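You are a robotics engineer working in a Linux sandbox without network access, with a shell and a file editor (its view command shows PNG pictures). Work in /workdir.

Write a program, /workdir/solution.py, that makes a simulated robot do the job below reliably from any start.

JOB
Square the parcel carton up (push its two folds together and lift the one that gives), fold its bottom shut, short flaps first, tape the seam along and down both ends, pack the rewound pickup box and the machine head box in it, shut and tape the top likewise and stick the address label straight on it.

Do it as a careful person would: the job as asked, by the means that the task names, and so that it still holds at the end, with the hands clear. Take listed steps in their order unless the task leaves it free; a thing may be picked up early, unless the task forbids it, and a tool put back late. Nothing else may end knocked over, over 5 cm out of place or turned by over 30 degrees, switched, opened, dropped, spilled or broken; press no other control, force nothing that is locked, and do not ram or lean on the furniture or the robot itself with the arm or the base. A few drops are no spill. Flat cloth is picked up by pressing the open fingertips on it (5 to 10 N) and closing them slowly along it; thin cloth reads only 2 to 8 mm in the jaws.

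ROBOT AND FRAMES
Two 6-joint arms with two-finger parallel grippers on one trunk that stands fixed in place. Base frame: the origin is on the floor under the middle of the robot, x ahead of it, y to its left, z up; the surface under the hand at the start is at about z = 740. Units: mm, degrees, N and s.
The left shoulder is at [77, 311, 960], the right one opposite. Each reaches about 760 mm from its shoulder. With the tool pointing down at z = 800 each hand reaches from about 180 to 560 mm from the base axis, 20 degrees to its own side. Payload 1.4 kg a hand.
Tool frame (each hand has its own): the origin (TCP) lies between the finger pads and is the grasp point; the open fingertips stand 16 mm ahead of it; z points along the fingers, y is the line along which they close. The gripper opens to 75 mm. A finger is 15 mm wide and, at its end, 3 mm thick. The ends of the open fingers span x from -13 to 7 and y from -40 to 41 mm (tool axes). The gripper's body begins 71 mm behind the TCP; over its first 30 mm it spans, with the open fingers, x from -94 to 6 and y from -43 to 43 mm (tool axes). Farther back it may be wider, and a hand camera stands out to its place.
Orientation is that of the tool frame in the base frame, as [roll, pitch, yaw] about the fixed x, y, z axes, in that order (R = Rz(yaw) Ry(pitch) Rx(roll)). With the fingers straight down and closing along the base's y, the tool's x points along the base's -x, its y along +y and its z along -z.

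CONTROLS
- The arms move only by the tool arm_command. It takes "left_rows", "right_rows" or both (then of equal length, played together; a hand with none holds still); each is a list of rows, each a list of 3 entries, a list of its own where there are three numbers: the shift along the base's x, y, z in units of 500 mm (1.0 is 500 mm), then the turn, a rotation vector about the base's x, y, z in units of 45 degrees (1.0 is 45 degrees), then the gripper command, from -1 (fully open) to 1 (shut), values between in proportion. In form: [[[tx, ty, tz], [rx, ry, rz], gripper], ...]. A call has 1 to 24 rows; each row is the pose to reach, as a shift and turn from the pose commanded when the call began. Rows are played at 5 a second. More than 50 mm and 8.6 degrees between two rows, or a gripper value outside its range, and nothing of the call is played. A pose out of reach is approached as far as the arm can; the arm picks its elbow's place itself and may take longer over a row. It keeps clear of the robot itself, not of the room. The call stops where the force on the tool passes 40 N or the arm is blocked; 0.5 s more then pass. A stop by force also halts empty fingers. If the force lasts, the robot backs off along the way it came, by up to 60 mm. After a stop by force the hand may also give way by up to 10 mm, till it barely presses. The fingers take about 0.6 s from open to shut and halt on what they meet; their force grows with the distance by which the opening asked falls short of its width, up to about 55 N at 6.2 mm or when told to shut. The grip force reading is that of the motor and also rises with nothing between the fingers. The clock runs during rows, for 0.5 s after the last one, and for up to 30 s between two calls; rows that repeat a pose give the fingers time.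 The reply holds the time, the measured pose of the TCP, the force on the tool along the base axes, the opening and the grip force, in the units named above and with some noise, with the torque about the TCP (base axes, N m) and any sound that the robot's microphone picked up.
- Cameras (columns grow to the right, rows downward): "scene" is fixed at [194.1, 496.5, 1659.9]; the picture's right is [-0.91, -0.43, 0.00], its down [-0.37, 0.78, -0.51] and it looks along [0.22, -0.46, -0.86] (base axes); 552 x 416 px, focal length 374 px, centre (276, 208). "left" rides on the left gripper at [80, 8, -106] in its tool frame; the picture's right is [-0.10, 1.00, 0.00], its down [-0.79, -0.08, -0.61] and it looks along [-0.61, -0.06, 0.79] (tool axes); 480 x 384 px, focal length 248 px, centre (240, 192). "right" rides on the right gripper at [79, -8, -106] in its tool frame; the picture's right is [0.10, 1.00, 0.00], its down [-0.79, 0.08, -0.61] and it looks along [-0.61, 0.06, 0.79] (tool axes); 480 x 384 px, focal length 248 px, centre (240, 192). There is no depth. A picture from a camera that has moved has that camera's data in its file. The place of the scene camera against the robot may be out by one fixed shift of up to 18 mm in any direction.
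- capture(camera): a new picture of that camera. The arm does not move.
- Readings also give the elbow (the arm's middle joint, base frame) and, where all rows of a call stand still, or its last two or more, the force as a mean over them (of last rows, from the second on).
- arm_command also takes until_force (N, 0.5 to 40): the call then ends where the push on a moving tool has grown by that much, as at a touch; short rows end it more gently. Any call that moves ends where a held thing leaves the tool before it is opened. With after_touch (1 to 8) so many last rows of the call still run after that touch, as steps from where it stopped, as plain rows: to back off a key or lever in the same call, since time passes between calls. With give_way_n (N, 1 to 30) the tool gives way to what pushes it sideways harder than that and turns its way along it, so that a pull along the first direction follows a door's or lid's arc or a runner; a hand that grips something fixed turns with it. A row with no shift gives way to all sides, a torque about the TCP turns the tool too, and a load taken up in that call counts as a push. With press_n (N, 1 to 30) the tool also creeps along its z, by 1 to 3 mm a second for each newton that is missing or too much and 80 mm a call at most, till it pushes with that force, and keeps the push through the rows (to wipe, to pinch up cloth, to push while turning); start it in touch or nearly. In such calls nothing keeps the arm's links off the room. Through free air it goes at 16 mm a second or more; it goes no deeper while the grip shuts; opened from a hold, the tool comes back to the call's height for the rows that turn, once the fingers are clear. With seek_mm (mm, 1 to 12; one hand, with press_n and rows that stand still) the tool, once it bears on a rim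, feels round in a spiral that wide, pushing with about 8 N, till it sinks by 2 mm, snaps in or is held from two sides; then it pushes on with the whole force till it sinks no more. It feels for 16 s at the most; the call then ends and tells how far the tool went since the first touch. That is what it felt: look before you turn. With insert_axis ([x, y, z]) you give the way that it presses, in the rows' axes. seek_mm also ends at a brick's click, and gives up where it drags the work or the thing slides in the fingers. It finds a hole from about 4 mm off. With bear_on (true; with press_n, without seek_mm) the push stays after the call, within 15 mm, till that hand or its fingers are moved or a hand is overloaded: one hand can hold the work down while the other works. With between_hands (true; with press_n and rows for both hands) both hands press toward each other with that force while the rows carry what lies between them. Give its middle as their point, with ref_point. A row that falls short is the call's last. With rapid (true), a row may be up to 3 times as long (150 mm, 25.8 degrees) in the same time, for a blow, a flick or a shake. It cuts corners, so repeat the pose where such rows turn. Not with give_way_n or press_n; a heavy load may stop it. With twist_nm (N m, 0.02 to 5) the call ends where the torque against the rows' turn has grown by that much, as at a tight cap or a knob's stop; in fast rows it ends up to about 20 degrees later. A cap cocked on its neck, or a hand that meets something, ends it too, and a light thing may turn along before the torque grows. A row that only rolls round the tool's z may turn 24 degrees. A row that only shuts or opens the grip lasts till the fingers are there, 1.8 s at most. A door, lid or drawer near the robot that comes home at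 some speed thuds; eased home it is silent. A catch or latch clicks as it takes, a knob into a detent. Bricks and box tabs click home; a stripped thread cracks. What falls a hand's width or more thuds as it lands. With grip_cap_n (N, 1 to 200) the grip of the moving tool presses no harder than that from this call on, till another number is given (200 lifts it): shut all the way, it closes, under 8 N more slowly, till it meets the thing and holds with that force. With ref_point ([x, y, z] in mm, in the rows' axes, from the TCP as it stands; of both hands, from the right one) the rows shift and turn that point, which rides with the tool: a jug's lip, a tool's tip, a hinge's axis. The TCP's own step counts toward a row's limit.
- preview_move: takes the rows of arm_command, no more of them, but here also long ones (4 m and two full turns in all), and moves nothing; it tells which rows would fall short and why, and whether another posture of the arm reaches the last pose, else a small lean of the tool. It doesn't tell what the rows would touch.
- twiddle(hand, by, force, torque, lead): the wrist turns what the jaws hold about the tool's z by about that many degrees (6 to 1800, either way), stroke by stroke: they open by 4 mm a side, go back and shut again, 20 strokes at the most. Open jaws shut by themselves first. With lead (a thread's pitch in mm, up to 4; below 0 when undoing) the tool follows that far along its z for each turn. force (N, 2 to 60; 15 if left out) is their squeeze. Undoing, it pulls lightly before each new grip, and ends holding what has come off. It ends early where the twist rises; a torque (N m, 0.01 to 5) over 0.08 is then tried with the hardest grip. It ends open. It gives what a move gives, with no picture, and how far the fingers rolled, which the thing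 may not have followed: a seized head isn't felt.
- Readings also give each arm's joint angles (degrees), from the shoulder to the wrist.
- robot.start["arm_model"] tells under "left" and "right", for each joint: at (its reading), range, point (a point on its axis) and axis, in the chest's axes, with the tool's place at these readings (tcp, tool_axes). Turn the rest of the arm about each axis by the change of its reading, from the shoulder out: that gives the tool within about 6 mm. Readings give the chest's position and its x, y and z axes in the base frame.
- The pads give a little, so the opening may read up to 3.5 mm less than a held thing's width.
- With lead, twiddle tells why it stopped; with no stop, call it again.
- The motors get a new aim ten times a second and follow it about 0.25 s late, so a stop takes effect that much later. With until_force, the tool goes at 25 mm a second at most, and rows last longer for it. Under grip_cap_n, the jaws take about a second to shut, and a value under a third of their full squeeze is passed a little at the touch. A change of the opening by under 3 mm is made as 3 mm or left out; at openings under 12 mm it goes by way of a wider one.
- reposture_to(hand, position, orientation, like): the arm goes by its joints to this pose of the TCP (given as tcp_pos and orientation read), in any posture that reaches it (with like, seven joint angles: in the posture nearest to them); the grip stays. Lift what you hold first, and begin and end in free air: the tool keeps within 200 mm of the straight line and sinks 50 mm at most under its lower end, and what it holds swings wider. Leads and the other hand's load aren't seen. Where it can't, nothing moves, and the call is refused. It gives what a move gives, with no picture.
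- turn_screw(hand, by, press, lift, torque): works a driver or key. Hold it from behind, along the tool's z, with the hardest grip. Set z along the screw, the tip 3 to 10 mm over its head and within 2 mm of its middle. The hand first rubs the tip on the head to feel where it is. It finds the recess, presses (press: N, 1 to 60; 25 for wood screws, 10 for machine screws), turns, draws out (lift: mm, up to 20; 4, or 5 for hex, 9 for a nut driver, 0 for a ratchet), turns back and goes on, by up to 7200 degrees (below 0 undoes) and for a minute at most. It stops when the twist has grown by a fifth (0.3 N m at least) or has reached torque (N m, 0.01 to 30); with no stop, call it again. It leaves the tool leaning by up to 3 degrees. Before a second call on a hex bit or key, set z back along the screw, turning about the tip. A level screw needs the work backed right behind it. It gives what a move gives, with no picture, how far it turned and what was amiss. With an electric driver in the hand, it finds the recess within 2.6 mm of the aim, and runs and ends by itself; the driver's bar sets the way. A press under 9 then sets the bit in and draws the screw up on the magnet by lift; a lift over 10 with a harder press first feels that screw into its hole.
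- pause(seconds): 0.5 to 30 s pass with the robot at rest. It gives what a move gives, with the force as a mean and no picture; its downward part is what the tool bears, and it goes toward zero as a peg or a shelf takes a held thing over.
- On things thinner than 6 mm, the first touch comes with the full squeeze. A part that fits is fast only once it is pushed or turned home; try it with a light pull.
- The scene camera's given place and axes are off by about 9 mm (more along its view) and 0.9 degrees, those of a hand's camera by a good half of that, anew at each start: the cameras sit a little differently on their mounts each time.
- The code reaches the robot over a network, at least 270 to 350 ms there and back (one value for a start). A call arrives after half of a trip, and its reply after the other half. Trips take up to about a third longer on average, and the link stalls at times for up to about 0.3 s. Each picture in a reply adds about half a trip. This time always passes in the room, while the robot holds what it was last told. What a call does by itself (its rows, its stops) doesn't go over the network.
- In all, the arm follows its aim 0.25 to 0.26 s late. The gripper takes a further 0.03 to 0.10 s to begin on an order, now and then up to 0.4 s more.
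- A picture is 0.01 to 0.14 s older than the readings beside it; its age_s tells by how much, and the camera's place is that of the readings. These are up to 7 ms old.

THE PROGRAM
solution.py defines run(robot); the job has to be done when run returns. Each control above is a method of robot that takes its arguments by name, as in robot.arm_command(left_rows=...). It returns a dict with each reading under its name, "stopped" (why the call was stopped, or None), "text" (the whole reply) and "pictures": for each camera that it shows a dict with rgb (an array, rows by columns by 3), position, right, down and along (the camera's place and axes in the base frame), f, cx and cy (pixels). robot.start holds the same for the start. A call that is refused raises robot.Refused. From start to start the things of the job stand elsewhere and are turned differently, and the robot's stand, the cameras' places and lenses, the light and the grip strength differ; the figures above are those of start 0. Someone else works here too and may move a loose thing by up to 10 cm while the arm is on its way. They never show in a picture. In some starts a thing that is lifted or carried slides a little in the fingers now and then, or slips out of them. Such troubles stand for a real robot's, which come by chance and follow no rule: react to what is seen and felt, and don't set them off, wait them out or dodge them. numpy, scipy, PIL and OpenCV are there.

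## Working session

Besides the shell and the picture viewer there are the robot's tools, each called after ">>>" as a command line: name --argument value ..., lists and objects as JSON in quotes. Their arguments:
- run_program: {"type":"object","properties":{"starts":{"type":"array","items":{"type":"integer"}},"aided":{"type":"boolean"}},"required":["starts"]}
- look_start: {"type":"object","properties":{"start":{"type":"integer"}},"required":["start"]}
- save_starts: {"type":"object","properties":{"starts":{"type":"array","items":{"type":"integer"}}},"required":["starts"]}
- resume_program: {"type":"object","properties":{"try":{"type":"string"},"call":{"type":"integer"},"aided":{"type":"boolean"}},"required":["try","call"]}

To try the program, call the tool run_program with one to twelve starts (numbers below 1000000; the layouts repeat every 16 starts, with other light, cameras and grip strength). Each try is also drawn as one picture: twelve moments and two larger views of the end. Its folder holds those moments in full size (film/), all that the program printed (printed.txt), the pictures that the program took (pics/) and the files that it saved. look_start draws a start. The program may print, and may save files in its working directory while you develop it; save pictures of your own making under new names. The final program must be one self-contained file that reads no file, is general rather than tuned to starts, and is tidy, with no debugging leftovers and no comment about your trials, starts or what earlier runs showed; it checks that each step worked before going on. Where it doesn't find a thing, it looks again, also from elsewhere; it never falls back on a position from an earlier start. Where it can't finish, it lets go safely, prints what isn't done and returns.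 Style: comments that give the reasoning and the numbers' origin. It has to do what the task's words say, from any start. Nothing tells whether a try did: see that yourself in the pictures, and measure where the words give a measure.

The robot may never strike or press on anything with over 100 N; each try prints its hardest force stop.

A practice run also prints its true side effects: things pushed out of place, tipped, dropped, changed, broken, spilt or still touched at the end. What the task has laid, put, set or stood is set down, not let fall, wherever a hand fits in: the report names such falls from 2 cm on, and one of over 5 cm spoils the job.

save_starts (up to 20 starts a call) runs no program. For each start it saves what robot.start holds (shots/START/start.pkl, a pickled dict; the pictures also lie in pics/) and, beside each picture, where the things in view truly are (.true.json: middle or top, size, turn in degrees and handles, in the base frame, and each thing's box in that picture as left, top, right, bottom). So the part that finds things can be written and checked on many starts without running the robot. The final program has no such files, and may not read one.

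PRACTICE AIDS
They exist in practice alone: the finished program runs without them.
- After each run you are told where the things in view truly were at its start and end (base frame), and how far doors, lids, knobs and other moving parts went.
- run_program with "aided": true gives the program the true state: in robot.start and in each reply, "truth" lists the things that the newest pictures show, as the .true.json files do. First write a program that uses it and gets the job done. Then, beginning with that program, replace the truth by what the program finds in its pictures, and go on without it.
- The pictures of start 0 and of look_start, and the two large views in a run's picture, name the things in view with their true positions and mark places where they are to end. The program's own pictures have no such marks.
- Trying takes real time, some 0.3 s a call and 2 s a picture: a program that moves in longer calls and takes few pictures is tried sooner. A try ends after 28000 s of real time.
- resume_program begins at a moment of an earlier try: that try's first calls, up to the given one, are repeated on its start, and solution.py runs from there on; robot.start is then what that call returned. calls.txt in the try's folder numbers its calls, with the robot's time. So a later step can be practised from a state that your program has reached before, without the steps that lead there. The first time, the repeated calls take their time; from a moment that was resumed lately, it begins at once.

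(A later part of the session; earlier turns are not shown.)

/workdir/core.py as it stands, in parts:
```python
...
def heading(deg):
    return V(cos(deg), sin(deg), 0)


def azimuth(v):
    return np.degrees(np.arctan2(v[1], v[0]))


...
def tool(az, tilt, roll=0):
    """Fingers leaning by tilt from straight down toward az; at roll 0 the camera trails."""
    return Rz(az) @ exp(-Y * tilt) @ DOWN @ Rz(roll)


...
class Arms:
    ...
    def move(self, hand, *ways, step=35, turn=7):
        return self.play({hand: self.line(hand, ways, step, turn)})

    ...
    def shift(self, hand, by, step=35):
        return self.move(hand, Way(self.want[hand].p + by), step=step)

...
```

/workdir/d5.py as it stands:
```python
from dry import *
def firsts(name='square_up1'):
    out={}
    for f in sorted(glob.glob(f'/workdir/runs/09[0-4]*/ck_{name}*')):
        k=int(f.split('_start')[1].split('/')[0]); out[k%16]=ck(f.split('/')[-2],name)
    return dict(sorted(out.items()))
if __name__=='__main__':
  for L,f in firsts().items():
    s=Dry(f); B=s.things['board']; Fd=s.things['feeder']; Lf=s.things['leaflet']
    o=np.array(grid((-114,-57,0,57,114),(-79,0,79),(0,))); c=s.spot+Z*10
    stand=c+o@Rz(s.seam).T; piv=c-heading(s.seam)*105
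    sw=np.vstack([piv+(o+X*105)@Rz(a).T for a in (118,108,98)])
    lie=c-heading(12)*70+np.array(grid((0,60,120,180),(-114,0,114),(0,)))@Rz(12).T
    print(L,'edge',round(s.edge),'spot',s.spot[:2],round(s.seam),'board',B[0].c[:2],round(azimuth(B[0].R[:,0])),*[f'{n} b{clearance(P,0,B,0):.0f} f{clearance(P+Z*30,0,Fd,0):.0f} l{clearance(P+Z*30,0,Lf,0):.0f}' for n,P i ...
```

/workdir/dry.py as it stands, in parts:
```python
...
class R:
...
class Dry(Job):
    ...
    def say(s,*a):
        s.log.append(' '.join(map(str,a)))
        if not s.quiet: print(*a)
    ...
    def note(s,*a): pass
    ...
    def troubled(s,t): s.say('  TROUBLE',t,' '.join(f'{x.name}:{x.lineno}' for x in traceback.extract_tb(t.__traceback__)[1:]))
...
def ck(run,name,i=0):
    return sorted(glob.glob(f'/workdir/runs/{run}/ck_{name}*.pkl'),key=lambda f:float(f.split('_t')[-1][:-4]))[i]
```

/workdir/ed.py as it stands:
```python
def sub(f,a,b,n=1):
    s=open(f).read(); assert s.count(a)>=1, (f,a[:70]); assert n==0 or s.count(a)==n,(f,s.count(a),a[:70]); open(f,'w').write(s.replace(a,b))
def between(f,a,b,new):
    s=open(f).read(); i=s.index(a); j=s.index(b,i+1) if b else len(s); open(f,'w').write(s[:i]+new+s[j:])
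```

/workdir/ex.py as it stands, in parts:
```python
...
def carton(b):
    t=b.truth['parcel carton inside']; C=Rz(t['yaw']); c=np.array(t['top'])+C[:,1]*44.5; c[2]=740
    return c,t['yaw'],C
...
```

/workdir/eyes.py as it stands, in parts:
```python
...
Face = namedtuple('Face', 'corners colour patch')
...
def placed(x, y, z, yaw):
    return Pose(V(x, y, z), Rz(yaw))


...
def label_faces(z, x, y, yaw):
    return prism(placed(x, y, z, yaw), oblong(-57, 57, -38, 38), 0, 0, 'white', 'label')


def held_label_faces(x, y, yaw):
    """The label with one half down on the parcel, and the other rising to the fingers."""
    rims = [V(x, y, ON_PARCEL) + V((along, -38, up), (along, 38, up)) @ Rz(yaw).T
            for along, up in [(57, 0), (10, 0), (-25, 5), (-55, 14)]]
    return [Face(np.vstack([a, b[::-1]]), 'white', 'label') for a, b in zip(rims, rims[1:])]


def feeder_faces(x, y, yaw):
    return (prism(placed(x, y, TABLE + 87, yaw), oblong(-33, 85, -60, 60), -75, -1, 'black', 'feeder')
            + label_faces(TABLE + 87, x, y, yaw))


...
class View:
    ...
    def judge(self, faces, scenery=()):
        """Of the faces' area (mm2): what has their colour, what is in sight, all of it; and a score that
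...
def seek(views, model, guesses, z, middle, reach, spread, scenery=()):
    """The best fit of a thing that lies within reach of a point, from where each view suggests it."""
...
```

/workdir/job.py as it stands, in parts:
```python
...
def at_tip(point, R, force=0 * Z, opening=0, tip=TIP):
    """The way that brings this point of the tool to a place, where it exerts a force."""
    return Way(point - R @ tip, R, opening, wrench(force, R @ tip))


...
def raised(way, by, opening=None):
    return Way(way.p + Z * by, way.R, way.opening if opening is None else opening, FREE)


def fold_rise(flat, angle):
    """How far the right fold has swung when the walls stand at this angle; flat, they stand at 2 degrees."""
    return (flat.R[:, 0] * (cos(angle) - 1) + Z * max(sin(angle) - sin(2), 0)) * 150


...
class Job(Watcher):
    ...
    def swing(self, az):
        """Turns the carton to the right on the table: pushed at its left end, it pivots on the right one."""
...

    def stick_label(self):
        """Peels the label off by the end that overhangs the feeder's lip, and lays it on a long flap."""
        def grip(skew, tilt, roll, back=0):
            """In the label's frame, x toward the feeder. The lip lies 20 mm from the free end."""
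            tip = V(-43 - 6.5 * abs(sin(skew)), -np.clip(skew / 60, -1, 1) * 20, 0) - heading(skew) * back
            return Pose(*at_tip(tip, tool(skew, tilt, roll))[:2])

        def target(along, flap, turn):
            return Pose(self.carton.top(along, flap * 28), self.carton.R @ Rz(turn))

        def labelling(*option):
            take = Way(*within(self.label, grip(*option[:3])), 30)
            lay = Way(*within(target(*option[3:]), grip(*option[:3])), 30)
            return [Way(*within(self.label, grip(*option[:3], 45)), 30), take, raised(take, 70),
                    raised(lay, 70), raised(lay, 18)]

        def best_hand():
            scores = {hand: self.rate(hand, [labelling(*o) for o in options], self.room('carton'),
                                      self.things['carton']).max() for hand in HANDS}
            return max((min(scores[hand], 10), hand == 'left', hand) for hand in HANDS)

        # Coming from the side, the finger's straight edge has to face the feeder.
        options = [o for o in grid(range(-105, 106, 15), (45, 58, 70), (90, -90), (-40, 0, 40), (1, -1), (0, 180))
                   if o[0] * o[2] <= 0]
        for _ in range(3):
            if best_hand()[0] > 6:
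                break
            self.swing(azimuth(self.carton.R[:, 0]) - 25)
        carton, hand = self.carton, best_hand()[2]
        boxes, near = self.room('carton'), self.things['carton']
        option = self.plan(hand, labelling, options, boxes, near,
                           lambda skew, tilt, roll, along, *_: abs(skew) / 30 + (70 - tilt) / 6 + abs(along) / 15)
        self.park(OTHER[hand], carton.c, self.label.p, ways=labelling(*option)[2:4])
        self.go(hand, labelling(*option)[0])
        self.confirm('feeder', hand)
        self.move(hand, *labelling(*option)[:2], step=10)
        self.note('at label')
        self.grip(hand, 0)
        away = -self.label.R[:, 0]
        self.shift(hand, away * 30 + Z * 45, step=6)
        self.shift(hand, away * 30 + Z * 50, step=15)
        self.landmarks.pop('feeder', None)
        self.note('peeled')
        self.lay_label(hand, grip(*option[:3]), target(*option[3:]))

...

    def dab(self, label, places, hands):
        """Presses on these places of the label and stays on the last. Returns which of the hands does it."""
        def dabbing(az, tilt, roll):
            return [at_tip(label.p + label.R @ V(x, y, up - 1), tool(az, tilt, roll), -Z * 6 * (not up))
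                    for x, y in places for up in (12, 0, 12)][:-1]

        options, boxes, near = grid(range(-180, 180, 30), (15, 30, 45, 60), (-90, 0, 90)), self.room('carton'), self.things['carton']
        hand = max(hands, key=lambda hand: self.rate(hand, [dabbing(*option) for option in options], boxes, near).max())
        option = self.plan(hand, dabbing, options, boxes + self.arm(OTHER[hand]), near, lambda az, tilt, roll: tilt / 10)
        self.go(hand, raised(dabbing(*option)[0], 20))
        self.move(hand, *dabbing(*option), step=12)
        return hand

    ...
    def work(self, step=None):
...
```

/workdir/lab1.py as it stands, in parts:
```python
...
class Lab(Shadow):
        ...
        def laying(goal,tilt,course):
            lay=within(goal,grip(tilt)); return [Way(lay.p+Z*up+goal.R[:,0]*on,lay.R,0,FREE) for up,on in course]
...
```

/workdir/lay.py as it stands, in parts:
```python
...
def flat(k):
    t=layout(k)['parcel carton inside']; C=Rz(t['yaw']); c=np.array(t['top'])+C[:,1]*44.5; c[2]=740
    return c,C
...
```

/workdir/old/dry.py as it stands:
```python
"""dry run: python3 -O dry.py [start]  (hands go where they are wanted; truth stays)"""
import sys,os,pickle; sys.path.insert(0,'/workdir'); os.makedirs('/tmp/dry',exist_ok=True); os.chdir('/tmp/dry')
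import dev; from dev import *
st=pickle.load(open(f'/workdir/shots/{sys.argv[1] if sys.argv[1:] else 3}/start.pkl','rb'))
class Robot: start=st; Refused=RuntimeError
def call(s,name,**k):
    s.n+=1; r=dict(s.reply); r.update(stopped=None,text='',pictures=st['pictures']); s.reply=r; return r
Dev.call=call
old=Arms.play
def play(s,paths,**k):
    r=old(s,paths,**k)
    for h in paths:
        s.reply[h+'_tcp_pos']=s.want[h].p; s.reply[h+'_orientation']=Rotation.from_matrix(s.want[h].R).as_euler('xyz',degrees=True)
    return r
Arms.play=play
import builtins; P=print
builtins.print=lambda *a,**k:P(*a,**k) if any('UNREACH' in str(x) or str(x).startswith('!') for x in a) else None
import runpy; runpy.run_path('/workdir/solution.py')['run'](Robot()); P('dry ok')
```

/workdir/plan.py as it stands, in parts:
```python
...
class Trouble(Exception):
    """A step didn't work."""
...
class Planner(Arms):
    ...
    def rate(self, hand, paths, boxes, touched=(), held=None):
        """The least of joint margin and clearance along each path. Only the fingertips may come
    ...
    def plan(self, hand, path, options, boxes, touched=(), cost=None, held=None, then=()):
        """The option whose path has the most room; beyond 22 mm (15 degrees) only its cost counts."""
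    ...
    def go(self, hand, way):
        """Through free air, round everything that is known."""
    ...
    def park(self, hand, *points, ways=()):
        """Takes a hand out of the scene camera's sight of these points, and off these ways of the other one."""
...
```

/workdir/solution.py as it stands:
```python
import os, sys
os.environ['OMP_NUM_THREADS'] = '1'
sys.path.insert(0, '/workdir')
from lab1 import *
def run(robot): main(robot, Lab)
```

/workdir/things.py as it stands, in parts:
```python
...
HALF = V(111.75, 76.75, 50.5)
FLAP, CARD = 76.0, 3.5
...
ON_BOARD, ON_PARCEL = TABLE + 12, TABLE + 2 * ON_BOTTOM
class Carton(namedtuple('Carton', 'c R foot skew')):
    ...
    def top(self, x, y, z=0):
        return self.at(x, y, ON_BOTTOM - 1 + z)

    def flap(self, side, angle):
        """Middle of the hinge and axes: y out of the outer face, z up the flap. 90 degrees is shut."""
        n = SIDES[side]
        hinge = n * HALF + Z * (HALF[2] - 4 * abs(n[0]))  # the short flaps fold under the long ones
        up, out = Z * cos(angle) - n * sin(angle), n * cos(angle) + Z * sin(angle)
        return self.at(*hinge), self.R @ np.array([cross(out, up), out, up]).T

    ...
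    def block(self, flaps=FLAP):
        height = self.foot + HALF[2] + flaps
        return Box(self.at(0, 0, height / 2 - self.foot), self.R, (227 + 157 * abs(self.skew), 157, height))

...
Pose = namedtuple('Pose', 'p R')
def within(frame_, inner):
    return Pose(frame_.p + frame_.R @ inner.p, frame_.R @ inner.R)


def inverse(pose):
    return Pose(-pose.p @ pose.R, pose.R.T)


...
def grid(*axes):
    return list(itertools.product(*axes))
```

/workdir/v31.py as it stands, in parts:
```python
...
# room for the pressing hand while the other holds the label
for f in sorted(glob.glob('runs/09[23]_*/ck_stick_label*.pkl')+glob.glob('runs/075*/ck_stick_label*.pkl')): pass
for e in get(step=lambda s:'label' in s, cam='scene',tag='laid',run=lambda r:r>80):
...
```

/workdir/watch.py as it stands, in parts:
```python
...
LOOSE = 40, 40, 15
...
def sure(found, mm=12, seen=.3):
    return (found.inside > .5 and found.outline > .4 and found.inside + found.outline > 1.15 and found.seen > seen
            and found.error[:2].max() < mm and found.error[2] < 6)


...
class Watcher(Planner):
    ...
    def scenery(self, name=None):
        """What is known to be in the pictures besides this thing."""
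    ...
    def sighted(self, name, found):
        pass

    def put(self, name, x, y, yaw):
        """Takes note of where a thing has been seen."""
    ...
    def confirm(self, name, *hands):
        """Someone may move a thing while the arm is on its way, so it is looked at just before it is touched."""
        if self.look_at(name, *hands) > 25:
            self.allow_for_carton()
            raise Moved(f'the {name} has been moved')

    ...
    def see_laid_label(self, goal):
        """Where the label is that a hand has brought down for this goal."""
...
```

```bash
cd /workdir; grep -n "^def \|^class \|    def " core.py; sed -n '/^def find_route/,/^class /p' core.py; cat d9.py; cat dry.py
```

```text
17:def V(*a):
27:def unit(v):
31:def sin(deg):
35:def cos(deg):
39:def exp(turn):
44:def log(R):
48:def Rz(deg):
52:def heading(deg):
56:def azimuth(v):
60:def wrap(deg, period=360):
64:def cross(a, b):
68:def frame(z, x):
75:def blend(A, B, t):
82:def tool(az, tilt, roll=0):
90:def box_distance(P, box):
107:def ik(hand, p, R):
113:    def in_plane(v):
116:    def point(r, z):
137:def fk(hand, q):
151:def jacobian(hand, q):
164:def wrench(force, arm=0 * Z):
170:def hand_points(hand, opening):
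185:def arm_balls(hand, p, R, opening):
198:def clearance(P, radii, boxes, floor=TABLE):
206:def arm_boxes(hand, p, R, opening):
218:def find_route(hand, start, goal, opening, boxes, held=None):
221:    def room(q):
229:    def leg(a, b):
232:    def free(q):
282:def fill(last, way):
287:class Arms:
293:    def __init__(self, robot):
300:    def call(self, name, **args):
307:    def heard(self, sound):
313:    def reading(self, hand):
317:    def pose(self, hand):
321:    def opening(self, hand):
324:    def weight(self, hand, R):
328:    def command(self, hand, way):
336:    def line(self, hand, ways, step=35, turn=7, start=None):
350:    def play(self, paths):
382:    def rows(self, hand, poses):
387:    def reaches(self, hand, ways, then=()):
403:    def recover(self, moving):
413:    def set_command(self, hand, p, R):
425:    def move(self, hand, *ways, step=35, turn=7):
428:    def move_both(self, left, right, step=35, turn=7):
432:    def shift(self, hand, by, step=35):
435:    def settle(self, hand):
443:    def grip(self, hand, opening):
446:    def error(self, hand):
451:    def exerted(self, hand, point=TIP):
def find_route(hand, start, goal, opening, boxes, held=None):
    """Joint angles along a free way between two postures, or None. A roadmap is searched, and
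    only the legs of the shortest way are checked. Near its ends the way may be as tight as they are."""
    def room(q):
        p, R = fk(hand, q)
        P, radii, margin = arm_balls(hand, p, R, opening)
        if held is not None:
            P = np.concatenate([P, p[:, None] + held[0] @ np.swapaxes(R, 1, 2)], 1)
            radii = np.r_[radii, held[1]]
        return np.where(margin > min(3, tightest), clearance(P, radii, boxes), -99), p

    def leg(a, b):
        return a + (b - a) * np.linspace(0, 1, 2 + int(np.abs(b - a) @ lever / 22))[:, None]

    def free(q):
        d, p = room(q)
        near = [e - 2 + .25 * np.linalg.norm(p - at, axis=1) for e, at in zip(ends, places)]
        return d >= np.minimum(wanted, np.minimum(*near))

    lever = V(8, 8, 7, 4, 3, 2)  # about the mm that the hand moves for a degree of each joint
    tightest = min(ik(hand, *fk(hand, q))[1] for q in (start, goal)) - 1
    ends, places = room(np.array([start, goal]))
    random = np.random.default_rng(0)
    for count, wanted in (0, 25), (100, 25), (100, 12), (400, 12), (400, 5):
        nodes = [start, goal]
        for q in start, goal:
            p, R = fk(hand, q)
            for back, up in itertools.product((0, 40, 90), (0, 40, 90, 160)):
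                nodes.append(ik(hand, p - R[:, 2] * back + Z * up, R)[0])
        for share in np.linspace(0, 1, 5 if count else 0):
            q = start + (goal - start) * share
            p, R = fk(hand, q)
            for nearer, up in itertools.product((0, 50, 110, 180), (0, 30, 70, 130, 200)):
                nodes.append(ik(hand, p - heading(q[0]) * nearer + Z * up, R)[0])
        t = random.random((count, 1))
        around = start + (goal - start) * t + random.normal(size=(count, 6)) * V(18, 18, 22, 22, 20, 25)
        nodes = np.vstack([nodes, around + V(0, -12, -5, 0, 0, 0)])
        keep = free(nodes) & (nodes > Q_MIN).all(1) & (nodes < Q_MAX).all(1)
        keep[:2] = True
        nodes = nodes[keep]
        cost = np.linalg.norm((nodes[:, None] - nodes) * lever, axis=2) + 40
        checked = set()
        for _ in range(40 + count // 2):
            length, before = dijkstra(cost, indices=0, return_predecessors=True)
            if not np.isfinite(length[1]):
                break
            route = [1]
            while route[0]:
                route.insert(0, before[route[0]])
            for i, j in zip(route, route[1:]):
                if (i, j) not in checked and not free(leg(nodes[i], nodes[j])).all():
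                    cost[i, j] = cost[j, i] = 0
                    break
                checked.add((i, j))
            else:
                return np.vstack([leg(nodes[i], nodes[j])[1:] for i, j in zip(route, route[1:])])
    return None


# A wanted state of a hand: TCP, axes, opening (mm) and the wrench that it is to exert.
Way = namedtuple('Way', 'p R opening push', defaults=(None,) * 4)
FREE = np.zeros(6)


def fill(last, way):
    """What a way leaves out stays as it was."""
    return Way(*(a if b is None else b for a, b in zip(last, way)))


class Arms:
from d5 import *
import sys
class D(Dry):
    def see_laid_label(s,goal): return goal
    def whereabouts(s,n): return super().whereabouts(n)
for L,f in firsts('tape2').items():
    if len(sys.argv)>1 and L%2!=int(sys.argv[1]): continue
    s=D(f); s.quiet=True; t=time.time(); s.taped=s.checked=2; s.holding=False; s.choose_spot(); s.carton=s.on_spot(); s.allow_for_carton()
    s.want['left']=raised(s.want['left'],60)
    try: s.work()
    except Trouble as e: s.say('FAILED',e)
    print(L,f.split('/')[-2],'%.0fs'%(time.time()-t),' | '.join(x.strip().replace('plan ','') for x in s.log),flush=True)
"""dev: runs steps from a checkpoint on an ideal robot with ideal sight (planning only)"""
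import pickle,glob,sys,time,traceback
import vs
from job import *
np.set_printoptions(precision=0, suppress=True, linewidth=220)
def I(v): return '['+' '.join(f'{x:.0f}' for x in v)+']'
class R:
    class Refused(Exception): pass
    start={'pictures':{}}
class Dry(Job):
    quiet=False
    def __init__(s,f):
        ck=pickle.load(open(f,'rb')) if isinstance(f,str) else f
        s.robot=R; s.defaults(); s.__dict__.update(ck); s.bias={h:np.zeros(15) for h in HANDS}; s.log=[]; s.width=dict.fromkeys(HANDS); s.floor=None; s.rowsn=0
    def defaults(s):
        r=type('r',(),{'start':{'pictures':{},**{h+'_orientation':[180,0,180] for h in HANDS},**{h+'_tcp_pos':[300,300*(1 if h=='left' else -1),970] for h in HANDS}}})
        s.__dict__.update(Job(r).__dict__); s.robot=R
    def say(s,*a):
        s.log.append(' '.join(map(str,a)))
        if not s.quiet: print(*a)
    def pose(s,h):
        p=s.want[h].p.copy()
        if s.floor is not None and s.held[h]: p[2]=max(p[2],s.floor)
        return p,s.want[h].R
    reading=pose
    def opening(s,h): return s.width[h] if s.want[h].opening<(s.width[h] or 0) else s.want[h].opening
    def play(s,paths):
        for h,rows in paths.items():
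            for w in rows:
                s.want[h]=w=fill(s.want[h],w); s.rowsn+=1
                m=ik(h,w.p,w.R)[1]
                if m<0: s.say('   !! margin',h,round(m,1)); break
    def reaches(s,*a,**k): return True
    def look_at(s,*a,**k): return 0
    def find(s,name,hands=HANDS,reach=130):
        middle = middle_of(name, s.whereabouts(name))
        for hand in hands: s.park(hand, middle, *[middle + V(x, y, 50) for x in (-90, 90) for y in (-110, 110)])
        s.allow_for_carton(); s.lost.discard(name)
    def check_packed(s,name): s.goods[name]=s.goods[name]._replace(p=s.carton.at(0,s.beside*1.25,0)); s.count_packed(name); s.find('carton')
    def grip_on_box(s,h,n,hold): return hold
    def take_box(s,hand,name,grip): s.width[hand]=GOODS[name][1]; super().take_box(hand,name,grip)
    def take_gun(s,grip): s.width['right']=22; super().take_gun(grip)
    def put_box(s,hand,course,*a):
        s.floor=within(course[-1],s.hold).p[2]; super().put_box(hand,course,*a); s.floor=None; s.width[hand]=None
    def note(s,*a): pass
    def begin(s,step): s.say('==',step[0].__name__,*[a for a in step[1:] if isinstance(a,(str,int))])
    def troubled(s,t): s.say('  TROUBLE',t,' '.join(f'{x.name}:{x.lineno}' for x in traceback.extract_tb(t.__traceback__)[1:]))
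    def planned(s,hand,path,option,score):
        if path.__name__!='parking' or score<8: s.say('   plan',hand,path.__name__,tuple(x if isinstance(x,str) else int(x) for x in option if not isinstance(x,Pose)),round(score))
        super().planned(hand,path,option,score)
def ck(run,name,i=0):
    return sorted(glob.glob(f'/workdir/runs/{run}/ck_{name}*.pkl'),key=lambda f:float(f.split('_t')[-1][:-4]))[i]
```

```bash
cd /workdir; sed -n '/^def hand_points/,/^def find_route/p' core.py; sed -n '/    def judge/,/^def /p' eyes.py; sed -n '/def allow_for_carton/,/def whereabouts/p' watch.py; sed -n '/def whereabouts/,/def grip_on_box/p' watch.py;  cat things.py
```

```text
def hand_points(hand, opening):
    """Balls (middles in tool axes, radii) that cover the fin-shaped fingers, body and camera."""
    balls = []
    for side in (-1, 1):
        for z, x0, x1, thick in [(15, -7, 6, 3), (0, -17, 7, 4), (-18, -32, 8, 7), (-38, -50, 10, 14),
                                 (-50, -68, 11, 18), (-60, -92, 12, 21), (-70, -92, 12, 21)]:
            for x in np.linspace(x0, x1, 2 + int((x1 - x0) / 30)):
                balls += [(x, side * opening / 2, z, 0), (x, side * (opening / 2 + thick), z, 0)]
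    balls += [(x, y, z, 0) for x in (-90, -44, 6) for y in (-43, 0, 43) for z in (-71, -85)]
    balls += [(-44, 0, -105, 30), (-44, 0, -135, 30), (-72, 0, -95, 18), (10, 0, -110, 8),
              (45, 0, -110, 8), (82, 8 if hand == 'left' else -8, -108, 18)]
    balls = np.array(balls, float)
    return balls[:, :3], balls[:, 3]


def arm_balls(hand, p, R, opening):
    """Balls that cover hand and arm at these poses, their radii, and the joint margin."""
    _, margin, links = ik(hand, p, R)
    P, radii = hand_points(hand, opening)
    P = p[..., None, :] + P @ np.swapaxes(R, -1, -2)
    return np.concatenate([P, links], -2), np.r_[radii, 45, 38, 38, 42, 35, 36], margin


# The robot's own platform and mast, measured in the scene camera's pictures.
BODY = [Box(V(40, 0, 873), np.eye(3), (250, 850, 50)), Box(V(-40, 0, 1300), np.eye(3), (70, 70, 850)),
        *[Box(base - Z * 25, np.eye(3), (130, 130, 110)) for base in BASE.values()]]


def clearance(P, radii, boxes, floor=TABLE):
    """Least distance of each set of balls from the table and the boxes."""
    d = (P[..., 2] - radii).min(-1) - floor
    for box in boxes:
        d = np.minimum(d, (box_distance(P, box) - radii).min(-1))
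    return d


def arm_boxes(hand, p, R, opening):
    """The arm as an obstacle for the other one."""
    links = ik(hand, p, R)[2]
    boxes = [Box(p + R @ V(*c), R, size) for c, size in
             [((-5, 0, -4), (26, opening + 12, 40)), ((-21, 0, -34), (62, opening + 28, 22)),
              ((-41, 0, -58), (104, opening + 42, 28)), ((-44, 0, -85), (100, 86, 30)),
              ((-44, 0, -135), (64, 64, 70)), ((50, 0, -108), (100, 44, 36))]]
    for a, b in (BASE[hand], links[0]), (links[0], links[3]), (links[3], links[4]), (links[4], links[5]):
        boxes.append(Box((a + b) / 2, frame(b - a, V(.3, .5, .8)), (76, 76, np.linalg.norm(b - a) + 60)))
    return boxes


def find_route(hand, start, goal, opening, boxes, held=None):
    def judge(self, faces, scenery=()):
        """Of the faces' area (mm2): what has their colour, what is in sight, all of it; and a score that
        grows with each part that they explain, by its colour and by being as bright as its face."""
        faces = [face for face in faces if ((face.corners - self.camera.p) @ self.camera.R[:, 2]).min() > 15]
        if not faces:
            return np.zeros(4)
        points = np.vstack([face.corners for face in faces])
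        low, high = (np.clip(end(self.project(points), 0), -200, 750) for end in (np.min, np.max))
        step = max(1, np.sqrt(np.prod(high - low) / 6000))
        pixels = np.dstack(np.meshgrid(*[np.arange(a, b + step, step) for a, b in zip(low, high)]))
        hit = self.hit(faces + self.shows(scenery), pixels.reshape(-1, 2)).reshape(pixels.shape[:2])
        seen, bright = self.read(self.open, pixels) > .99, self.read(self.tones, pixels)[..., 2]
        likes = {colour: self.read(self.like(colour), pixels) for colour in {face.colour for face in faces}}
        right = uneven = 0
        for k, face in enumerate(faces):
            mine = seen & (hit == k)
            if mine.any():
                right += likes[face.colour][mine].sum()
                uneven += (np.minimum(abs(bright[mine] - np.median(bright[mine])), .5) * likes[face.colour][mine]).sum()
        whole = (hit >= 0) & (hit < len(faces))
        shown, size = (seen & whole).sum(), step * np.linalg.norm(points.mean(0) - self.camera.p) / self.f
        return V(right, shown, whole.sum(), 2 * right - shown - 1.5 * uneven) * size ** 2


def fit(views, model, start, spread, usual=None, scenery=(), reaches=(7, 5, 4, 3, 2, 2), trust=1):
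    def allow_for_carton(self):
        if self.carton:
            self.things['carton'] = grown([self.carton.block(CARD if min(self.flaps.values()) > 80 else FLAP)], 5)

    def strip_contrast(self, hand):
        """How clearly the tape stands out from the card beside it, at the worst of some places along
        this hand's half of the seam and down to 30 mm on its end. Glare pales it, so any change counts."""
        carton, end = self.carton, 1 if hand == 'left' else -1
        target, faces = carton.top(end * 80, 0), carton_faces(self.carton, self.flaps.values())
        view = self.glance(hand, target, 270, wrap(azimuth(-end * carton.R[:, 0]) - azimuth(target - BASE[hand])), 40)
        view.align(faces)
        fit([view], lambda _: faces, [0], [1], reaches=(11, 7, 5, 4, 3, 2, 2))
        stations = [(x, 0) for x in (0, 35, 70, 100)] + [(HALF[0] + 2, z) for z in (-12, -21, -30)]
        middle, beside = (np.median(view.read(view.tones, view.project(np.array(
            [[carton.top(end * x, y, z) for y in ys] for x, z in stations]))), 1) for ys in (range(-8, 9, 2), (-58, -50, -42, 42, 50, 58)))
        self.note('strip', 100 * np.linalg.norm((middle - beside)[:, :2], axis=1), 100 * (middle - beside)[:, 1], 100 * (middle - beside)[:, 2])
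        return np.linalg.norm(middle - beside, axis=1).min()

    def grip_on_box(self, hand, name, hold):
        """Where the hand is on the box that it carries, which may have slid or turned between the pads."""
        def slid(*values):
            return Pose(hold.p + values[:3], exp(values[3:]) @ hold.R)

        def model(*values):
            return box_faces(name, within(Pose(*self.pose(hand)), inverse(slid(*values))), 'paper')

        view, usual = self.view(hand, [hand]), np.zeros(6)
        starts = sorted(grid((-8, 0, 8), (0,), range(-6, 19, 6), (0,), range(-24, 25, 8), (0,)),
                        key=lambda values: -view.judge(model(*values))[3])
        found = max((fit([copy.copy(view)], model, start, (6, 2, 6, 5, 8, 3), usual, reaches=(11, 11, 7, 5, 4, 3, 2, 2))
                     for start in [usual, *starts[:2]]), key=merit)
        self.sighted('hold', found)
        return slid(*found.values) if sure(found, 6) else hold

    def see_laid_label(self, goal):
        """Where the label is that a hand has brought down for this goal."""
        turns = grid(azimuth(goal.R[:, 0]) + np.arange(-16, 17, 8))
        found = seek([self.view('scene')], held_label_faces, turns, ON_PARCEL, goal.p, 40, LOOSE, self.scenery('label'))
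        self.sighted('laid', found)
        if found.seen > .4 and found.inside < .3:
            raise Trouble('the label has not come along')
        return placed(*found.values[:2], goal.p[2], found.values[2]) if sure(found, 5, .4) else goal

    def tape_aside(self, gun):
        """How far the tape, which runs from the roll to the roller as a band 50 mm wide, is seen beside
        where it would be on this gun. The left camera is set by the carton, so the result is too."""
        view, faces = self.view('left', ['left']), carton_faces(self.carton, self.flaps.values())
        view.align(faces)
        found = fit([view], lambda _: faces, [0], [1], reaches=(11, 7, 5, 4, 3, 2, 2))
        x, z = np.meshgrid(np.arange(-110., 0, 3), np.arange(-66., 67), indexing='ij')
        points = gun.p + np.dstack([x, np.interp(x, (-110, -60, 0), (6, 8, -5)), z]) @ gun.R.T
        rows = (points[..., 2] > self.carton.top(0, 0, 6)[2]).all(1)
        profile = view.read(view.like('orange'), view.project(points))[rows].mean(0)
        score = np.convolve(profile, np.repeat((-1, 1, -1), (8, 50, 8)), 'same') / 50
        self.sighted('tape', found._replace(values=V(score.argmax() - 66, score.max() * 100)))
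        return gun.R[:, 2] * (score.argmax() - 66) if score.max() > .3 and found.outline > .5 else None
    def whereabouts(self, name):
        if name == 'carton':
            return Pose(*self.postures()[0][0][:2])
        return {'gun': self.gun, 'feeder': self.label, 'label': self.label_on, **self.goods}[name]

    def find(self, name, hands=HANDS, reach=130):
        """Finds a thing anew with these hands out of the way; where the scene camera won't do, with theirs."""
        middle = middle_of(name, self.whereabouts(name))
        for hand in hands:
            self.park(hand, middle, *[middle + V(x, y, 50) for x in (-90, 90) for y in (-110, 110)])
        views = [self.view('scene')]
        for bearing in 0, 0, 40, -40, None:
            found, _, accept = self.locate(name, views, reach, True)
            # A flap that seems to have moved is looked at from a second side.
            odd = len(views) < 2 and name == 'carton' and abs(found.values[4:] - self.postures()[0][1])[2:].max() > 10
            if sure(found, 12 if name == 'gun' else 4) and (found.outline > .55 or len(views) > 2) and not odd:
                accept()
                self.allow_for_carton()
                self.lost.discard(name)
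                return self.learn(found.views)
            if bearing is not None:
                hand = sorted(hands, key=lambda hand: np.linalg.norm(middle - BASE[hand]))[(len(views) - 1) % len(hands)]
                if OTHER[hand] in hands:
                    self.make_room(hand, middle)
                views = [*views[:1], *views[1:][-2:], self.glance(hand, middle, 380, bearing)]
        raise Trouble(f'the {name} is not found')

    def allow_for_carton(self):
        if self.carton:
            self.things['carton'] = grown([self.carton.block(CARD if min(self.flaps.values()) > 80 else FLAP)], 5)

    def strip_contrast(self, hand):
        """How clearly the tape stands out from the card beside it, at the worst of some places along
        this hand's half of the seam and down to 30 mm on its end. Glare pales it, so any change counts."""
        carton, end = self.carton, 1 if hand == 'left' else -1
        target, faces = carton.top(end * 80, 0), carton_faces(self.carton, self.flaps.values())
        view = self.glance(hand, target, 270, wrap(azimuth(-end * carton.R[:, 0]) - azimuth(target - BASE[hand])), 40)
        view.align(faces)
        fit([view], lambda _: faces, [0], [1], reaches=(11, 7, 5, 4, 3, 2, 2))
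        stations = [(x, 0) for x in (0, 35, 70, 100)] + [(HALF[0] + 2, z) for z in (-12, -21, -30)]
        middle, beside = (np.median(view.read(view.tones, view.project(np.array(
            [[carton.top(end * x, y, z) for y in ys] for x, z in stations]))), 1) for ys in (range(-8, 9, 2), (-58, -50, -42, 42, 50, 58)))
        self.note('strip', 100 * np.linalg.norm((middle - beside)[:, :2], axis=1), 100 * (middle - beside)[:, 1], 100 * (middle - beside)[:, 2])
        return np.linalg.norm(middle - beside, axis=1).min()

    def grip_on_box(self, hand, name, hold):
from core import *


# ---------------------------------------------------------------- the things

# Carton: half the distances between the walls' middle planes, half the walls' height, a flap.
HALF = V(111.75, 76.75, 50.5)
FLAP, CARD = 76.0, 3.5
SIDES = {'left': X, 'right': -X, 'near': Y, 'far': -Y}
# From the walls' middle down to the table: on the open flaps, and on the shut bottom.
ON_FLAPS, ON_BOTTOM = HALF[2] + FLAP, HALF[2] + CARD
ON_BOARD, ON_PARCEL = TABLE + 12, TABLE + 2 * ON_BOTTOM


class Carton(namedtuple('Carton', 'c R foot skew')):
    """Middle of the walls and axes: x along the seam to the left, z out of the end being worked on.
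    Skew is the sine of the angle by which the walls are out of square."""

    def at(self, x, y, z):
        return self.c + self.R @ V(x + y * self.skew, y, z)

    def top(self, x, y, z=0):
        return self.at(x, y, ON_BOTTOM - 1 + z)

    def flap(self, side, angle):
        """Middle of the hinge and axes: y out of the outer face, z up the flap. 90 degrees is shut."""
        n = SIDES[side]
        hinge = n * HALF + Z * (HALF[2] - 4 * abs(n[0]))  # the short flaps fold under the long ones
        up, out = Z * cos(angle) - n * sin(angle), n * cos(angle) + Z * sin(angle)
        return self.at(*hinge), self.R @ np.array([cross(out, up), out, up]).T

    def flap_box(self, side, angle):
        hinge, F = self.flap(side, angle)
        return Box(hinge + F[:, 2] * FLAP / 2, F, (144 if SIDES[side][0] else 214, 12, FLAP))

    def walls(self):
        return [Box(self.at(*(n * (HALF + 4) + Z * (HALF[2] - self.foot) / 2)), self.R,
                    V(227, 157, HALF[2] + self.foot) * (1 - abs(n)) + 12 * abs(n)) for n in SIDES.values()]

    def block(self, flaps=FLAP):
        height = self.foot + HALF[2] + flaps
        return Box(self.at(0, 0, height / 2 - self.foot), self.R, (227 + 157 * abs(self.skew), 157, height))

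    def pinch(self, side, angle, along, skew, sign, opening=0):
        """A grip on a long flap's faces, 20 mm from its edge."""
        hinge, F = self.flap(side, angle)
        z = self.R[:, 0] * sin(skew) - F[:, 2] * cos(skew)
        return Way(hinge + F[:, 2] * (FLAP - 20) + self.R[:, 0] * along, frame(z, sign * cross(F[:, 1], z)),
                   opening, FREE)


def tipped(edge, az, tilt, foot, skew):
    """The carton on its way from lying (0) to standing (90), about the edge that it rolls over."""
    R = exp(heading(az) * (tilt - 90)) @ Rz(az)
    return Carton(edge - Carton(0, R, foot, skew).at(0, HALF[1] + CARD / 2, -foot), R, foot, skew)


def tube(flat, angle):
    """What the carton takes up as it lies on its front wall (x to the right), its side walls at this angle."""
    shift, height = 150 * cos(angle), 150 * sin(angle) + 7
    return [Box(flat.p + flat.R @ V(shift / 2, 0, height / 2), flat.R, (227 + abs(shift), 2 * ON_FLAPS, height))]


# The gun's frame lies in its roller: x from the handle to the nose, y toward the roll, z along the axle.
GUN_PARTS = [((-107, 60, 0), (110, 110, 58)), ((-30, 12, 0), (84, 50, 58)), ((-231, 34.5, 0), (128, 22, 32))]
GUN_BALLS = np.array([(-285, 34.5, 0, 20), (-250, 34.5, 0, 20), (-107, 60, 0, 58), (-50, 15, 0, 32), (0, 0, 0, 28)])
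GUN_WEIGHT, GUN_MIDDLE, ROLLER = 4.4, V(-115, 50, 0), 11.0
BOX_WEIGHT = 2.0
GOODS = {'rewound pickup box': V(110, 52, 40), 'machine head box': V(125, 50, 35)}
LABEL = V(114, 76, 0)

Pose = namedtuple('Pose', 'p R')


def within(frame_, inner):
    return Pose(frame_.p + frame_.R @ inner.p, frame_.R @ inner.R)


def inverse(pose):
    return Pose(-pose.p @ pose.R, pose.R.T)


def gun_boxes(gun):
    return [Box(gun.p + gun.R @ V(*c), gun.R, size) for c, size in GUN_PARTS]


def box_of(name, top):
    return Box(top.p - top.R[:, 2] * GOODS[name][2] / 2, top.R, GOODS[name])


def grown(boxes, by):
    return [Box(b.c, b.R, np.add(b.size, 2 * by)) for b in boxes]


def grid(*axes):
    return list(itertools.product(*axes))
```

```bash
cd /workdir; for f in core things eyes plan watch job; do cp $f.py old/${f}21a.py; done; sed -n '20,24p' runs/097_start133/calls.txt | cut -c1-400; ls runs/097_start133/pics | head -5; cat > e21.py <<'E'
from ed import *
between('eyes.py','def held_label_faces','def feeder_faces','''def held_label_faces(x, y, yaw):
    """The label with one half down on the parcel, and the other rising to the fingers."""
    rims = [V(x, y, ON_PARCEL) + V((along, -38, up), (along, 38, up)) @ Rz(yaw).T for along, up in [(57, 0), (0, 0), (-57, 4)]]
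    return [Face(np.vstack([a, b[::-1]]), 'white', 'label') for a, b in zip(rims, rims[1:])]


''')
between('watch.py','    def see_laid_label','    def tape_aside','''    def see_laid_label(self, goal):
        """Where the label is that a hand has brought down for this goal."""
        view, turns = self.view('scene'), grid(azimuth(goal.R[:, 0]) + np.arange(-16, 17, 8))
        found = seek([view], held_label_faces, turns, ON_PARCEL, goal.p, 40, LOOSE, self.scenery('label'))
        self.sighted('laid', found)
        if sure(found, 5, .4):
            return placed(*found.values[:2], goal.p[2], found.values[2])
        here, there = (view.judge(label_faces(at.p[2], *at.p[:2], azimuth(at.R[:, 0]))) for at in (goal, self.label))
        if (there[0] > .5 * there[1] if there[1] > .25 * there[2] else here[0] < .15 * here[1]):
            raise Trouble('the label has not come along')
        return goal

''')
between('job.py','    def stick_label','    def dab(self','''    def stick_label(self):
        """Peels the label off by the end that overhangs the feeder's lip, and lays it on a long flap."""
        def grip(skew, roll, tilt, back=0):
            """In the label's frame, x toward the feeder. The lip lies 20 mm from the free end."""
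            tip = V(-43 - 6.5 * abs(sin(skew)), -np.clip(skew / 60, -1, 1) * 20, 0) - heading(skew) * back
            return Pose(*at_tip(tip, tool(skew, tilt, roll))[:2])

        def target(along, flap, turn):
            return Pose(self.carton.top(along, flap * 27), self.carton.R @ Rz(turn))

        def peeling(skew, roll, tilt, *_):
            near, at = (Way(*within(self.label, grip(skew, roll, tilt, back)), 30) for back in (45, 0))
            return [near, at, Way(at.p + self.label.R @ V(-30, 0, 50), at.R, 0)]

        def laid(skew, roll, tilt, *place):
            course = laying(target(*place), grip(skew, roll, tilt))
            return [course[0], raised(course[2], 6), raised(course[3], 6)]

        def labelling(skew, roll, tilt, *lay):
            return peeling(skew, roll, tilt) + laid(skew, roll, *lay)

        def ease(hand):
            """Of each grip, the room that its best way of peeling and its best way of laying leave."""
            return np.minimum(*[self.rate(hand, [path(*g, *o) for g in grips for o in ways], self.room('carton', 'overhang'),
                                          [self.carton.block(CARD)]).reshape(len(grips), -1).max(1)
                                for path, ways in ((peeling, grid(tilts)), (laid, lays))])

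        def cost(skew, roll, tilt, laid_tilt, along, *_):
            """The nearer the fingers are to level, the less the label is bent."""
            return abs(skew) / 30 + (70 - tilt) / 10 + (80 - laid_tilt) / 6 + abs(along) / 25

        # Coming from the side, the finger's straight edge has to face the feeder.
        grips = [(skew, roll) for skew, roll in grid(range(-105, 106, 15), (90, -90)) if skew * roll <= 0]
        tilts, lays = (45, 58, 70), grid((55, 68, 80), (-36, 0, 36), (1, -1), (0, 180))
        for last in False, False, False, True:
            room = {hand: ease(hand) for hand in HANDS}
            hand = max(HANDS, key=lambda hand: min(room[hand].max(), 10))
            if last or room[hand].max() > 6:
                break
            self.swing(azimuth(self.carton.R[:, 0]) - 25)
        options = [(*g, tilt, *lay) for g, mm in zip(grips, room[hand]) if mm > min(room[hand].max(), 22) - 5
                   for tilt in tilts for lay in lays]
        skew, roll, tilt, laid_tilt, *place = option = self.plan(
            hand, labelling, options, self.room('carton', 'overhang'), [self.carton.block(CARD)], cost)
        self.park(OTHER[hand], self.carton.c, self.label.p, ways=labelling(*option)[2:4])
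        self.go(hand, peeling(*option)[0])
        self.confirm('feeder', hand)
        self.move(hand, *peeling(*option)[:2], step=10)
        self.note('at label')
        self.grip(hand, 0)
        self.move(hand, peeling(*option)[2], step=6)
        self.landmarks.pop('feeder', None)
        self.things.pop('overhang', None)
        self.note('peeled')
        self.lay_label(hand, grip(skew, roll, tilt), grip(skew, roll, laid_tilt), target(*place))

    def lay_label(self, hand, taken, hold, goal):
        """The label hardly sticks till it is pressed, and is laid anew if it is askew. It clings to the
        finger, too, so the other hand presses on it while that leaves."""
        corners = np.array(grid((-57, 57), (-38, 38), (0,))) - np.outer([0, 0, 1, 1], Z * 70)
        aim = goal
        for last in False, False, True:
            course = laying(aim, hold)
            self.carries[hand] = (corners - taken.p) @ taken.R, np.zeros(4)
            self.go(hand, course[0])
            self.carries[hand] = None
            self.move(hand, *course[1:], step=8)
            label = self.see_laid_label(goal)
            self.note('laid')
            ends = (label.p + np.outer((-57, 57), label.R[:, 0]) - self.carton.c) @ self.carton.R
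            if last or (abs(ends[:, :2]) < HALF[:2] - (2, 39)).all() and label.R[:, 0] @ goal.R[:, 0] > cos(2.7):
                break
            self.move(hand, *course[::-1], step=10)
            aim = within(goal, within(inverse(label), aim))
        self.label_on = label
        try:
            self.dab(label, [(42, 0), (28, 0)], [OTHER[hand]])
        except Trouble as trouble:
            self.troubled(trouble)
        self.note('pinned')
        self.grip(hand, 14)
        self.shift(hand, -course[-1].R[:, 2] * V(1, 1, 0) * 30, step=6)
        self.shift(hand, Z * 50, step=20)
        self.move(OTHER[hand], raised(self.want[OTHER[hand]], 30))
        self.note('released')

''')
sub('job.py','''def fold_rise(flat''','''def laying(goal, hold):
    """The label hangs, so its far end touches first; the hand goes back as it sinks, and draws it flat."""
    end = within(goal, hold)
    return [Way(end.p + goal.R @ V(on, 0, up), end.R, 0, FREE) for on, up in [(75, 95), (50, 50), (20, 14), (0, 6)]]


def fold_rise(flat''')
sub('job.py','def peeling(skew, roll, tilt, *_):','def peeling(skew, roll, tilt, *_):')
E
python e21.py; cat d5.py | head -12; sed -i 's/s.allow_for_carton()$/s.allow_for_carton(); s.put("feeder",*s.label.p[:2],azimuth(s.label.R[:,0]))/' d9.py; export OMP_NUM_THREADS=1; (python d9.py 0 > /tmp/a.txt 2>&1 & python d9.py 1 > /tmp/b.txt 2>&1; wait); cat /tmp/a.txt /tmp/b.txt | cut -c1-420
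```

```text
20 42.0 s preview_move
21 47.1 s arm_command
22 48.6 s arm_command
23 48.9 s capture
24 51.4 s preview_move
000_left.json
000_left.png
000_right.json
000_right.png
000_scene.json
from dry import *
def firsts(name='square_up1'):
    out={}
    for f in sorted(glob.glob(f'/workdir/runs/09[0-4]*/ck_{name}*')):
        k=int(f.split('_start')[1].split('/')[0]); out[k%16]=ck(f.split('/')[-2],name)
    return dict(sorted(out.items()))
if __name__=='__main__':
  for L,f in firsts().items():
    s=Dry(f); B=s.things['board']; Fd=s.things['feeder']; Lf=s.things['leaflet']
    o=np.array(grid((-114,-57,0,57,114),(-79,0,79),(0,))); c=s.spot+Z*10
    stand=c+o@Rz(s.seam).T; piv=c-heading(s.seam)*105
    sw=np.vstack([piv+(o+X*105)@Rz(a).T for a in (118,108,98)])
0 093_start96 6s == stick_label | right swinging (0, 20, 90) 20 | right swinging (0, 30, -90) 48 | left labelling (90, -90, 70, 80, 0, 1, 180) 9 | right dabbing (60, 15, 90) 45 | == press_label | right dabbing (30, 15, 90) 46 | == move_gun
4 092_start100 4s == stick_label | left labelling (-45, 90, 58, 80, 36, 1, 180) 11 | right dabbing (30, 15, 0) 47 | == press_label | right dabbing (60, 15, 0) 47 | == move_gun
6 094_start118 2s == stick_label | left labelling (0, 90, 70, 68, 0, -1, 180) 16 | right dabbing (60, 15, 90) 46 | == press_label | right dabbing (-30, 15, 0) 47 | == move_gun
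8 092_start104 2s == stick_label | left labelling (-15, 90, 70, 68, 0, 1, 180) 16 | right dabbing (30, 15, 0) 47 | == press_label | right dabbing (-30, 15, 0) 47 | == move_gun
10 092_start106 5s == stick_label | right swinging (30, 20, 90) 23 | right swinging (0, 30, -90) 43 | left labelling (75, -90, 70, 80, -36, 1, 180) 12 | right dabbing (60, 15, 90) 46 | == press_label | right dabbing (30, 15, 0) 47 | == move_gun
12 094_start124 1s == stick_label | right labelling (-30, 90, 70, 55, 0, 1, 0) 16 | left dabbing (-60, 30, -90) 37 | !! margin right -0.4 | == press_label | right dabbing (-60, 15, 0) 47 | == move_gun | !! margin right -6.0 | !! margin right -6.0 | !! margin right -7.0 | !! margin right -1.1 | !! margin right -3.0 | !! margin right -10.2 | !! margin right -10.2 | !! margin right -20.7
1 092_start97 4s == stick_label | left labelling (30, -90, 45, 68, 0, -1, 180) 9 | right dabbing (60, 15, 0) 47 | == press_label | right dabbing (-60, 15, 0) 47 | == move_gun
5 094_start117 1s == stick_label | right labelling (-60, 90, 58, 68, 0, 1, 0) 13 | left dabbing (-60, 15, -90) 46 | == press_label | right dabbing (60, 15, 0) 47 | == move_gun
7 094_start119 2s == stick_label | left labelling (0, -90, 70, 68, 0, -1, 180) 16 | right dabbing (60, 15, 90) 46 | == press_label | right dabbing (-30, 15, 0) 47 | == move_gun
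9 092_start105 2s == stick_label | left labelling (0, 90, 70, 68, 0, 1, 180) 16 | right dabbing (60, 15, 0) 45 | == press_label | right dabbing (-30, 15, 0) 47 | == move_gun
11 094_start123 11s == stick_label | left labelling (15, -90, 70, 68, 0, -1, 180) 16 | right dabbing (60, 15, 0) 47 | == press_label | right dabbing (-30, 15, 0) 47 | == move_gun
13 092_start109 3s == stick_label | left labelling (30, -90, 70, 68, 0, -1, 180) 16 | right dabbing (60, 15, 0) 47 | == press_label | right dabbing (30, 15, 90) 46 | == move_gun
15 094_start127 2s == stick_label | left labelling (-15, 90, 70, 68, 0, -1, 180) 16 | right dabbing (30, 15, 0) 47 | == press_label | right dabbing (-30, 15, 0) 47 | == move_gun
```

```bash
cd /workdir; export OMP_NUM_THREADS=1; python - <<'E'
from ed import *
sub('job.py','raised(course[2], 6), raised(course[3], 6)]','raised(course[2], 9), raised(course[3], 9)]')
sub('job.py','(80 - laid_tilt) / 6','(80 - laid_tilt) / 2.5')
E
cat > d9.py <<'E'
from dry import *
import sys
class D(Dry):
    def see_laid_label(s,goal): return goal
fs={}
for r in sorted(glob.glob('runs/09[5-7]_*')):
    k=int(r.split('start')[1]); f=glob.glob(r+'/ck_stick_label*')
    if f: fs[k]=ck(r.split('/')[1],'stick_label')
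for i,(L,f) in enumerate(sorted(fs.items(),key=lambda x:x[0]%16)):
    if len(sys.argv)>1 and i%2!=int(sys.argv[1]): continue
    s=D(f); s.quiet=True; t=time.time(); s.put("feeder",*s.label.p[:2],azimuth(s.label.R[:,0]))
    try: s.work()
    except Trouble as e: s.say('FAILED',e)
    print(L%16,f.split('/')[-2],'%.0fs'%(time.time()-t),' | '.join(x.strip().replace('plan ','') for x in s.log if 'dabbing' not in x and 'press_l' not in x and 'stick_l' not in x),flush=True)
E
(python d9.py 0 > /tmp/a.txt 2>&1 & python d9.py 1 > /tmp/b.txt 2>&1; wait); cat /tmp/a.txt /tmp/b.txt | sort -n| cut -c1-300
```

```text
1 097_start129 3s left labelling (30, -90, 45, 68, 0, -1, 180) 9 | == move_gun
2 097_start130 4s left labelling (-45, 90, 70, 80, 36, 1, 180) 14 | == move_gun
3 097_start131 2s left labelling (0, 90, 70, 68, 0, -1, 180) 16 | == move_gun
4 097_start132 4s left labelling (-45, 90, 58, 80, 36, 1, 180) 14 | == move_gun
5 097_start133 2s right labelling (-60, 90, 58, 80, 0, 1, 0) 12 | == move_gun
8 097_start136 2s left labelling (-30, 90, 70, 80, 36, -1, 180) 16 | == move_gun
9 097_start137 2s left labelling (-30, 90, 70, 80, 36, -1, 180) 15 | == move_gun
10 097_start138 4s right swinging (30, 20, 90) 4 | right swinging (0, 30, -90) 24 | left labelling (75, -90, 70, 80, -36, 1, 180) 12 | == move_gun
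12 097_start140 2s right labelling (-45, 90, 70, 68, 0, 1, 0) 15 | !! margin right -2.0 | !! margin right -1.2 | !! margin right -0.3 | == move_gun
13 097_start141 2s left labelling (30, -90, 70, 68, 0, -1, 180) 16 | == move_gun
14 097_start142 4s left labelling (0, -90, 70, 68, 0, -1, 180) 16 | == move_gun
```

```bash
cd /workdir; export OMP_NUM_THREADS=1; cat > d7.py <<'E'
from dry import *
import sys
fs={}
for r in sorted(glob.glob('runs/09[2-7]_*')):
    k=int(r.split('start')[1]); f=glob.glob(r+'/ck_pack2*')+glob.glob(r+'/ck_pack*')
    if f: fs[k%16]=ck(r.split('/')[1],'pack')
class Stop(Exception): pass
class D(Dry):
    def begin(s,step):
        if len(s.packed)==2: raise Stop
        super().begin(step)
for i,(L,f) in enumerate(sorted(fs.items())):
    if len(sys.argv)>1 and i%2!=int(sys.argv[1]): continue
    s=D(f); s.quiet=True; t=time.time(); s.put("feeder",*s.label.p[:2],azimuth(s.label.R[:,0]))
    try: s.work()
    except Trouble as e: s.say('FAILED',e)
    except Stop: pass
    print(L%16,f.split('/')[-2],'%.0fs'%(time.time()-t),' | '.join(x.strip().replace('plan ','') for x in s.log if '== pack' not in x),flush=True)
E
(python d7.py 0 > /tmp/a.txt 2>&1 & python d7.py 1 > /tmp/b.txt 2>&1; wait); cat /tmp/a.txt /tmp/b.txt | sort -n| sed 's/([^)]*)//g' | cut -c1-330
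```

```text
0 097_start128 11s left best_place  15 | left packing  9 | left ease  20 | left packing  9 | left best_place  10 | left packing  12 | left ease  20 | left packing  12
1 097_start129 15s left best_place  16 | right packing  10 | right ease  20 | right packing  10 | left best_place  13 | right packing  2 | right ease  20 | right packing  2
2 097_start130 8s right packing  10 | right ease  20 | right packing  10 | left best_place  20 | left packing  12 | left ease  20 | left packing  12
3 097_start131 2s left packing  9 | left ease  19 | left packing  9 | left packing  10 | left ease  20 | left packing  10
4 097_start132 8s right packing  13 | right ease  17 | right packing  13 | left best_place  20 | left packing  13 | left ease  20 | left packing  13
5 097_start133 14s left best_place  18 | left packing  11 | left ease  20 | left packing  11 | left best_place  20 | left packing  12 | left ease  17 | left packing  12
6 094_start118 1s == flare far | left flaring  16 | TROUBLE the left hand has missed the flap flare:475 pinch:339 | == regroup | == flare far | left flaring  16 | TROUBLE the left hand has missed the flap flare:475 pinch:339 | == regroup | == flare far | left flaring  16 | TROUBLE the left hand has missed the flap flare:475 pinc
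7 094_start119 1s == flare far | left flaring  15 | TROUBLE the left hand has missed the flap flare:475 pinch:339 | == regroup | == flare far | left flaring  15 | TROUBLE the left hand has missed the flap flare:475 pinch:339 | == regroup | == flare far | left flaring  15 | TROUBLE the left hand has missed the flap flare:475 pinc
8 097_start136 30s right best_place  11 | right packing  10 | right ease  20 | right packing  10 | left best_place  19 | right packing  6 | right ease  20 | right packing  6
9 097_start137 3s right packing  10 | right ease  17 | right packing  10 | left packing  6 | left ease  20 | left packing  5
10 097_start138 11s left best_place  20 | left packing  9 | left ease  20 | left packing  9 | left best_place  15 | left packing  15 | left ease  20 | left packing  15
11 094_start123 1s == flare far | left flaring  15 | TROUBLE the left hand has missed the flap flare:475 pinch:339 | == regroup | == flare far | left flaring  15 | TROUBLE the left hand has missed the flap flare:475 pinch:339 | == regroup | == flare far | left flaring  15 | TROUBLE the left hand has missed the flap flare:475 pin
12 097_start140 4s right packing  13 | right ease  20 | right packing  13 | right packing  5 | right ease  15 | right packing  5
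13 097_start141 8s left best_place  20 | left packing  9 | left ease  20 | left packing  9 | left best_place  20 | left packing  4 | left ease  20 | left packing  4
14 097_start142 2s left packing  11 | left ease  16 | left packing  11 | left packing  12 | left ease  20 | left packing  12
15 094_start127 1s == flare far | left flaring  16 | TROUBLE the left hand has missed the flap flare:475 pinch:339 | == regroup | == flare far | left flaring  16 | TROUBLE the left hand has missed the flap flare:475 pinch:339 | == regroup | == flare far | left flaring  16 | TROUBLE the left hand has missed the flap flare:475 pin
```

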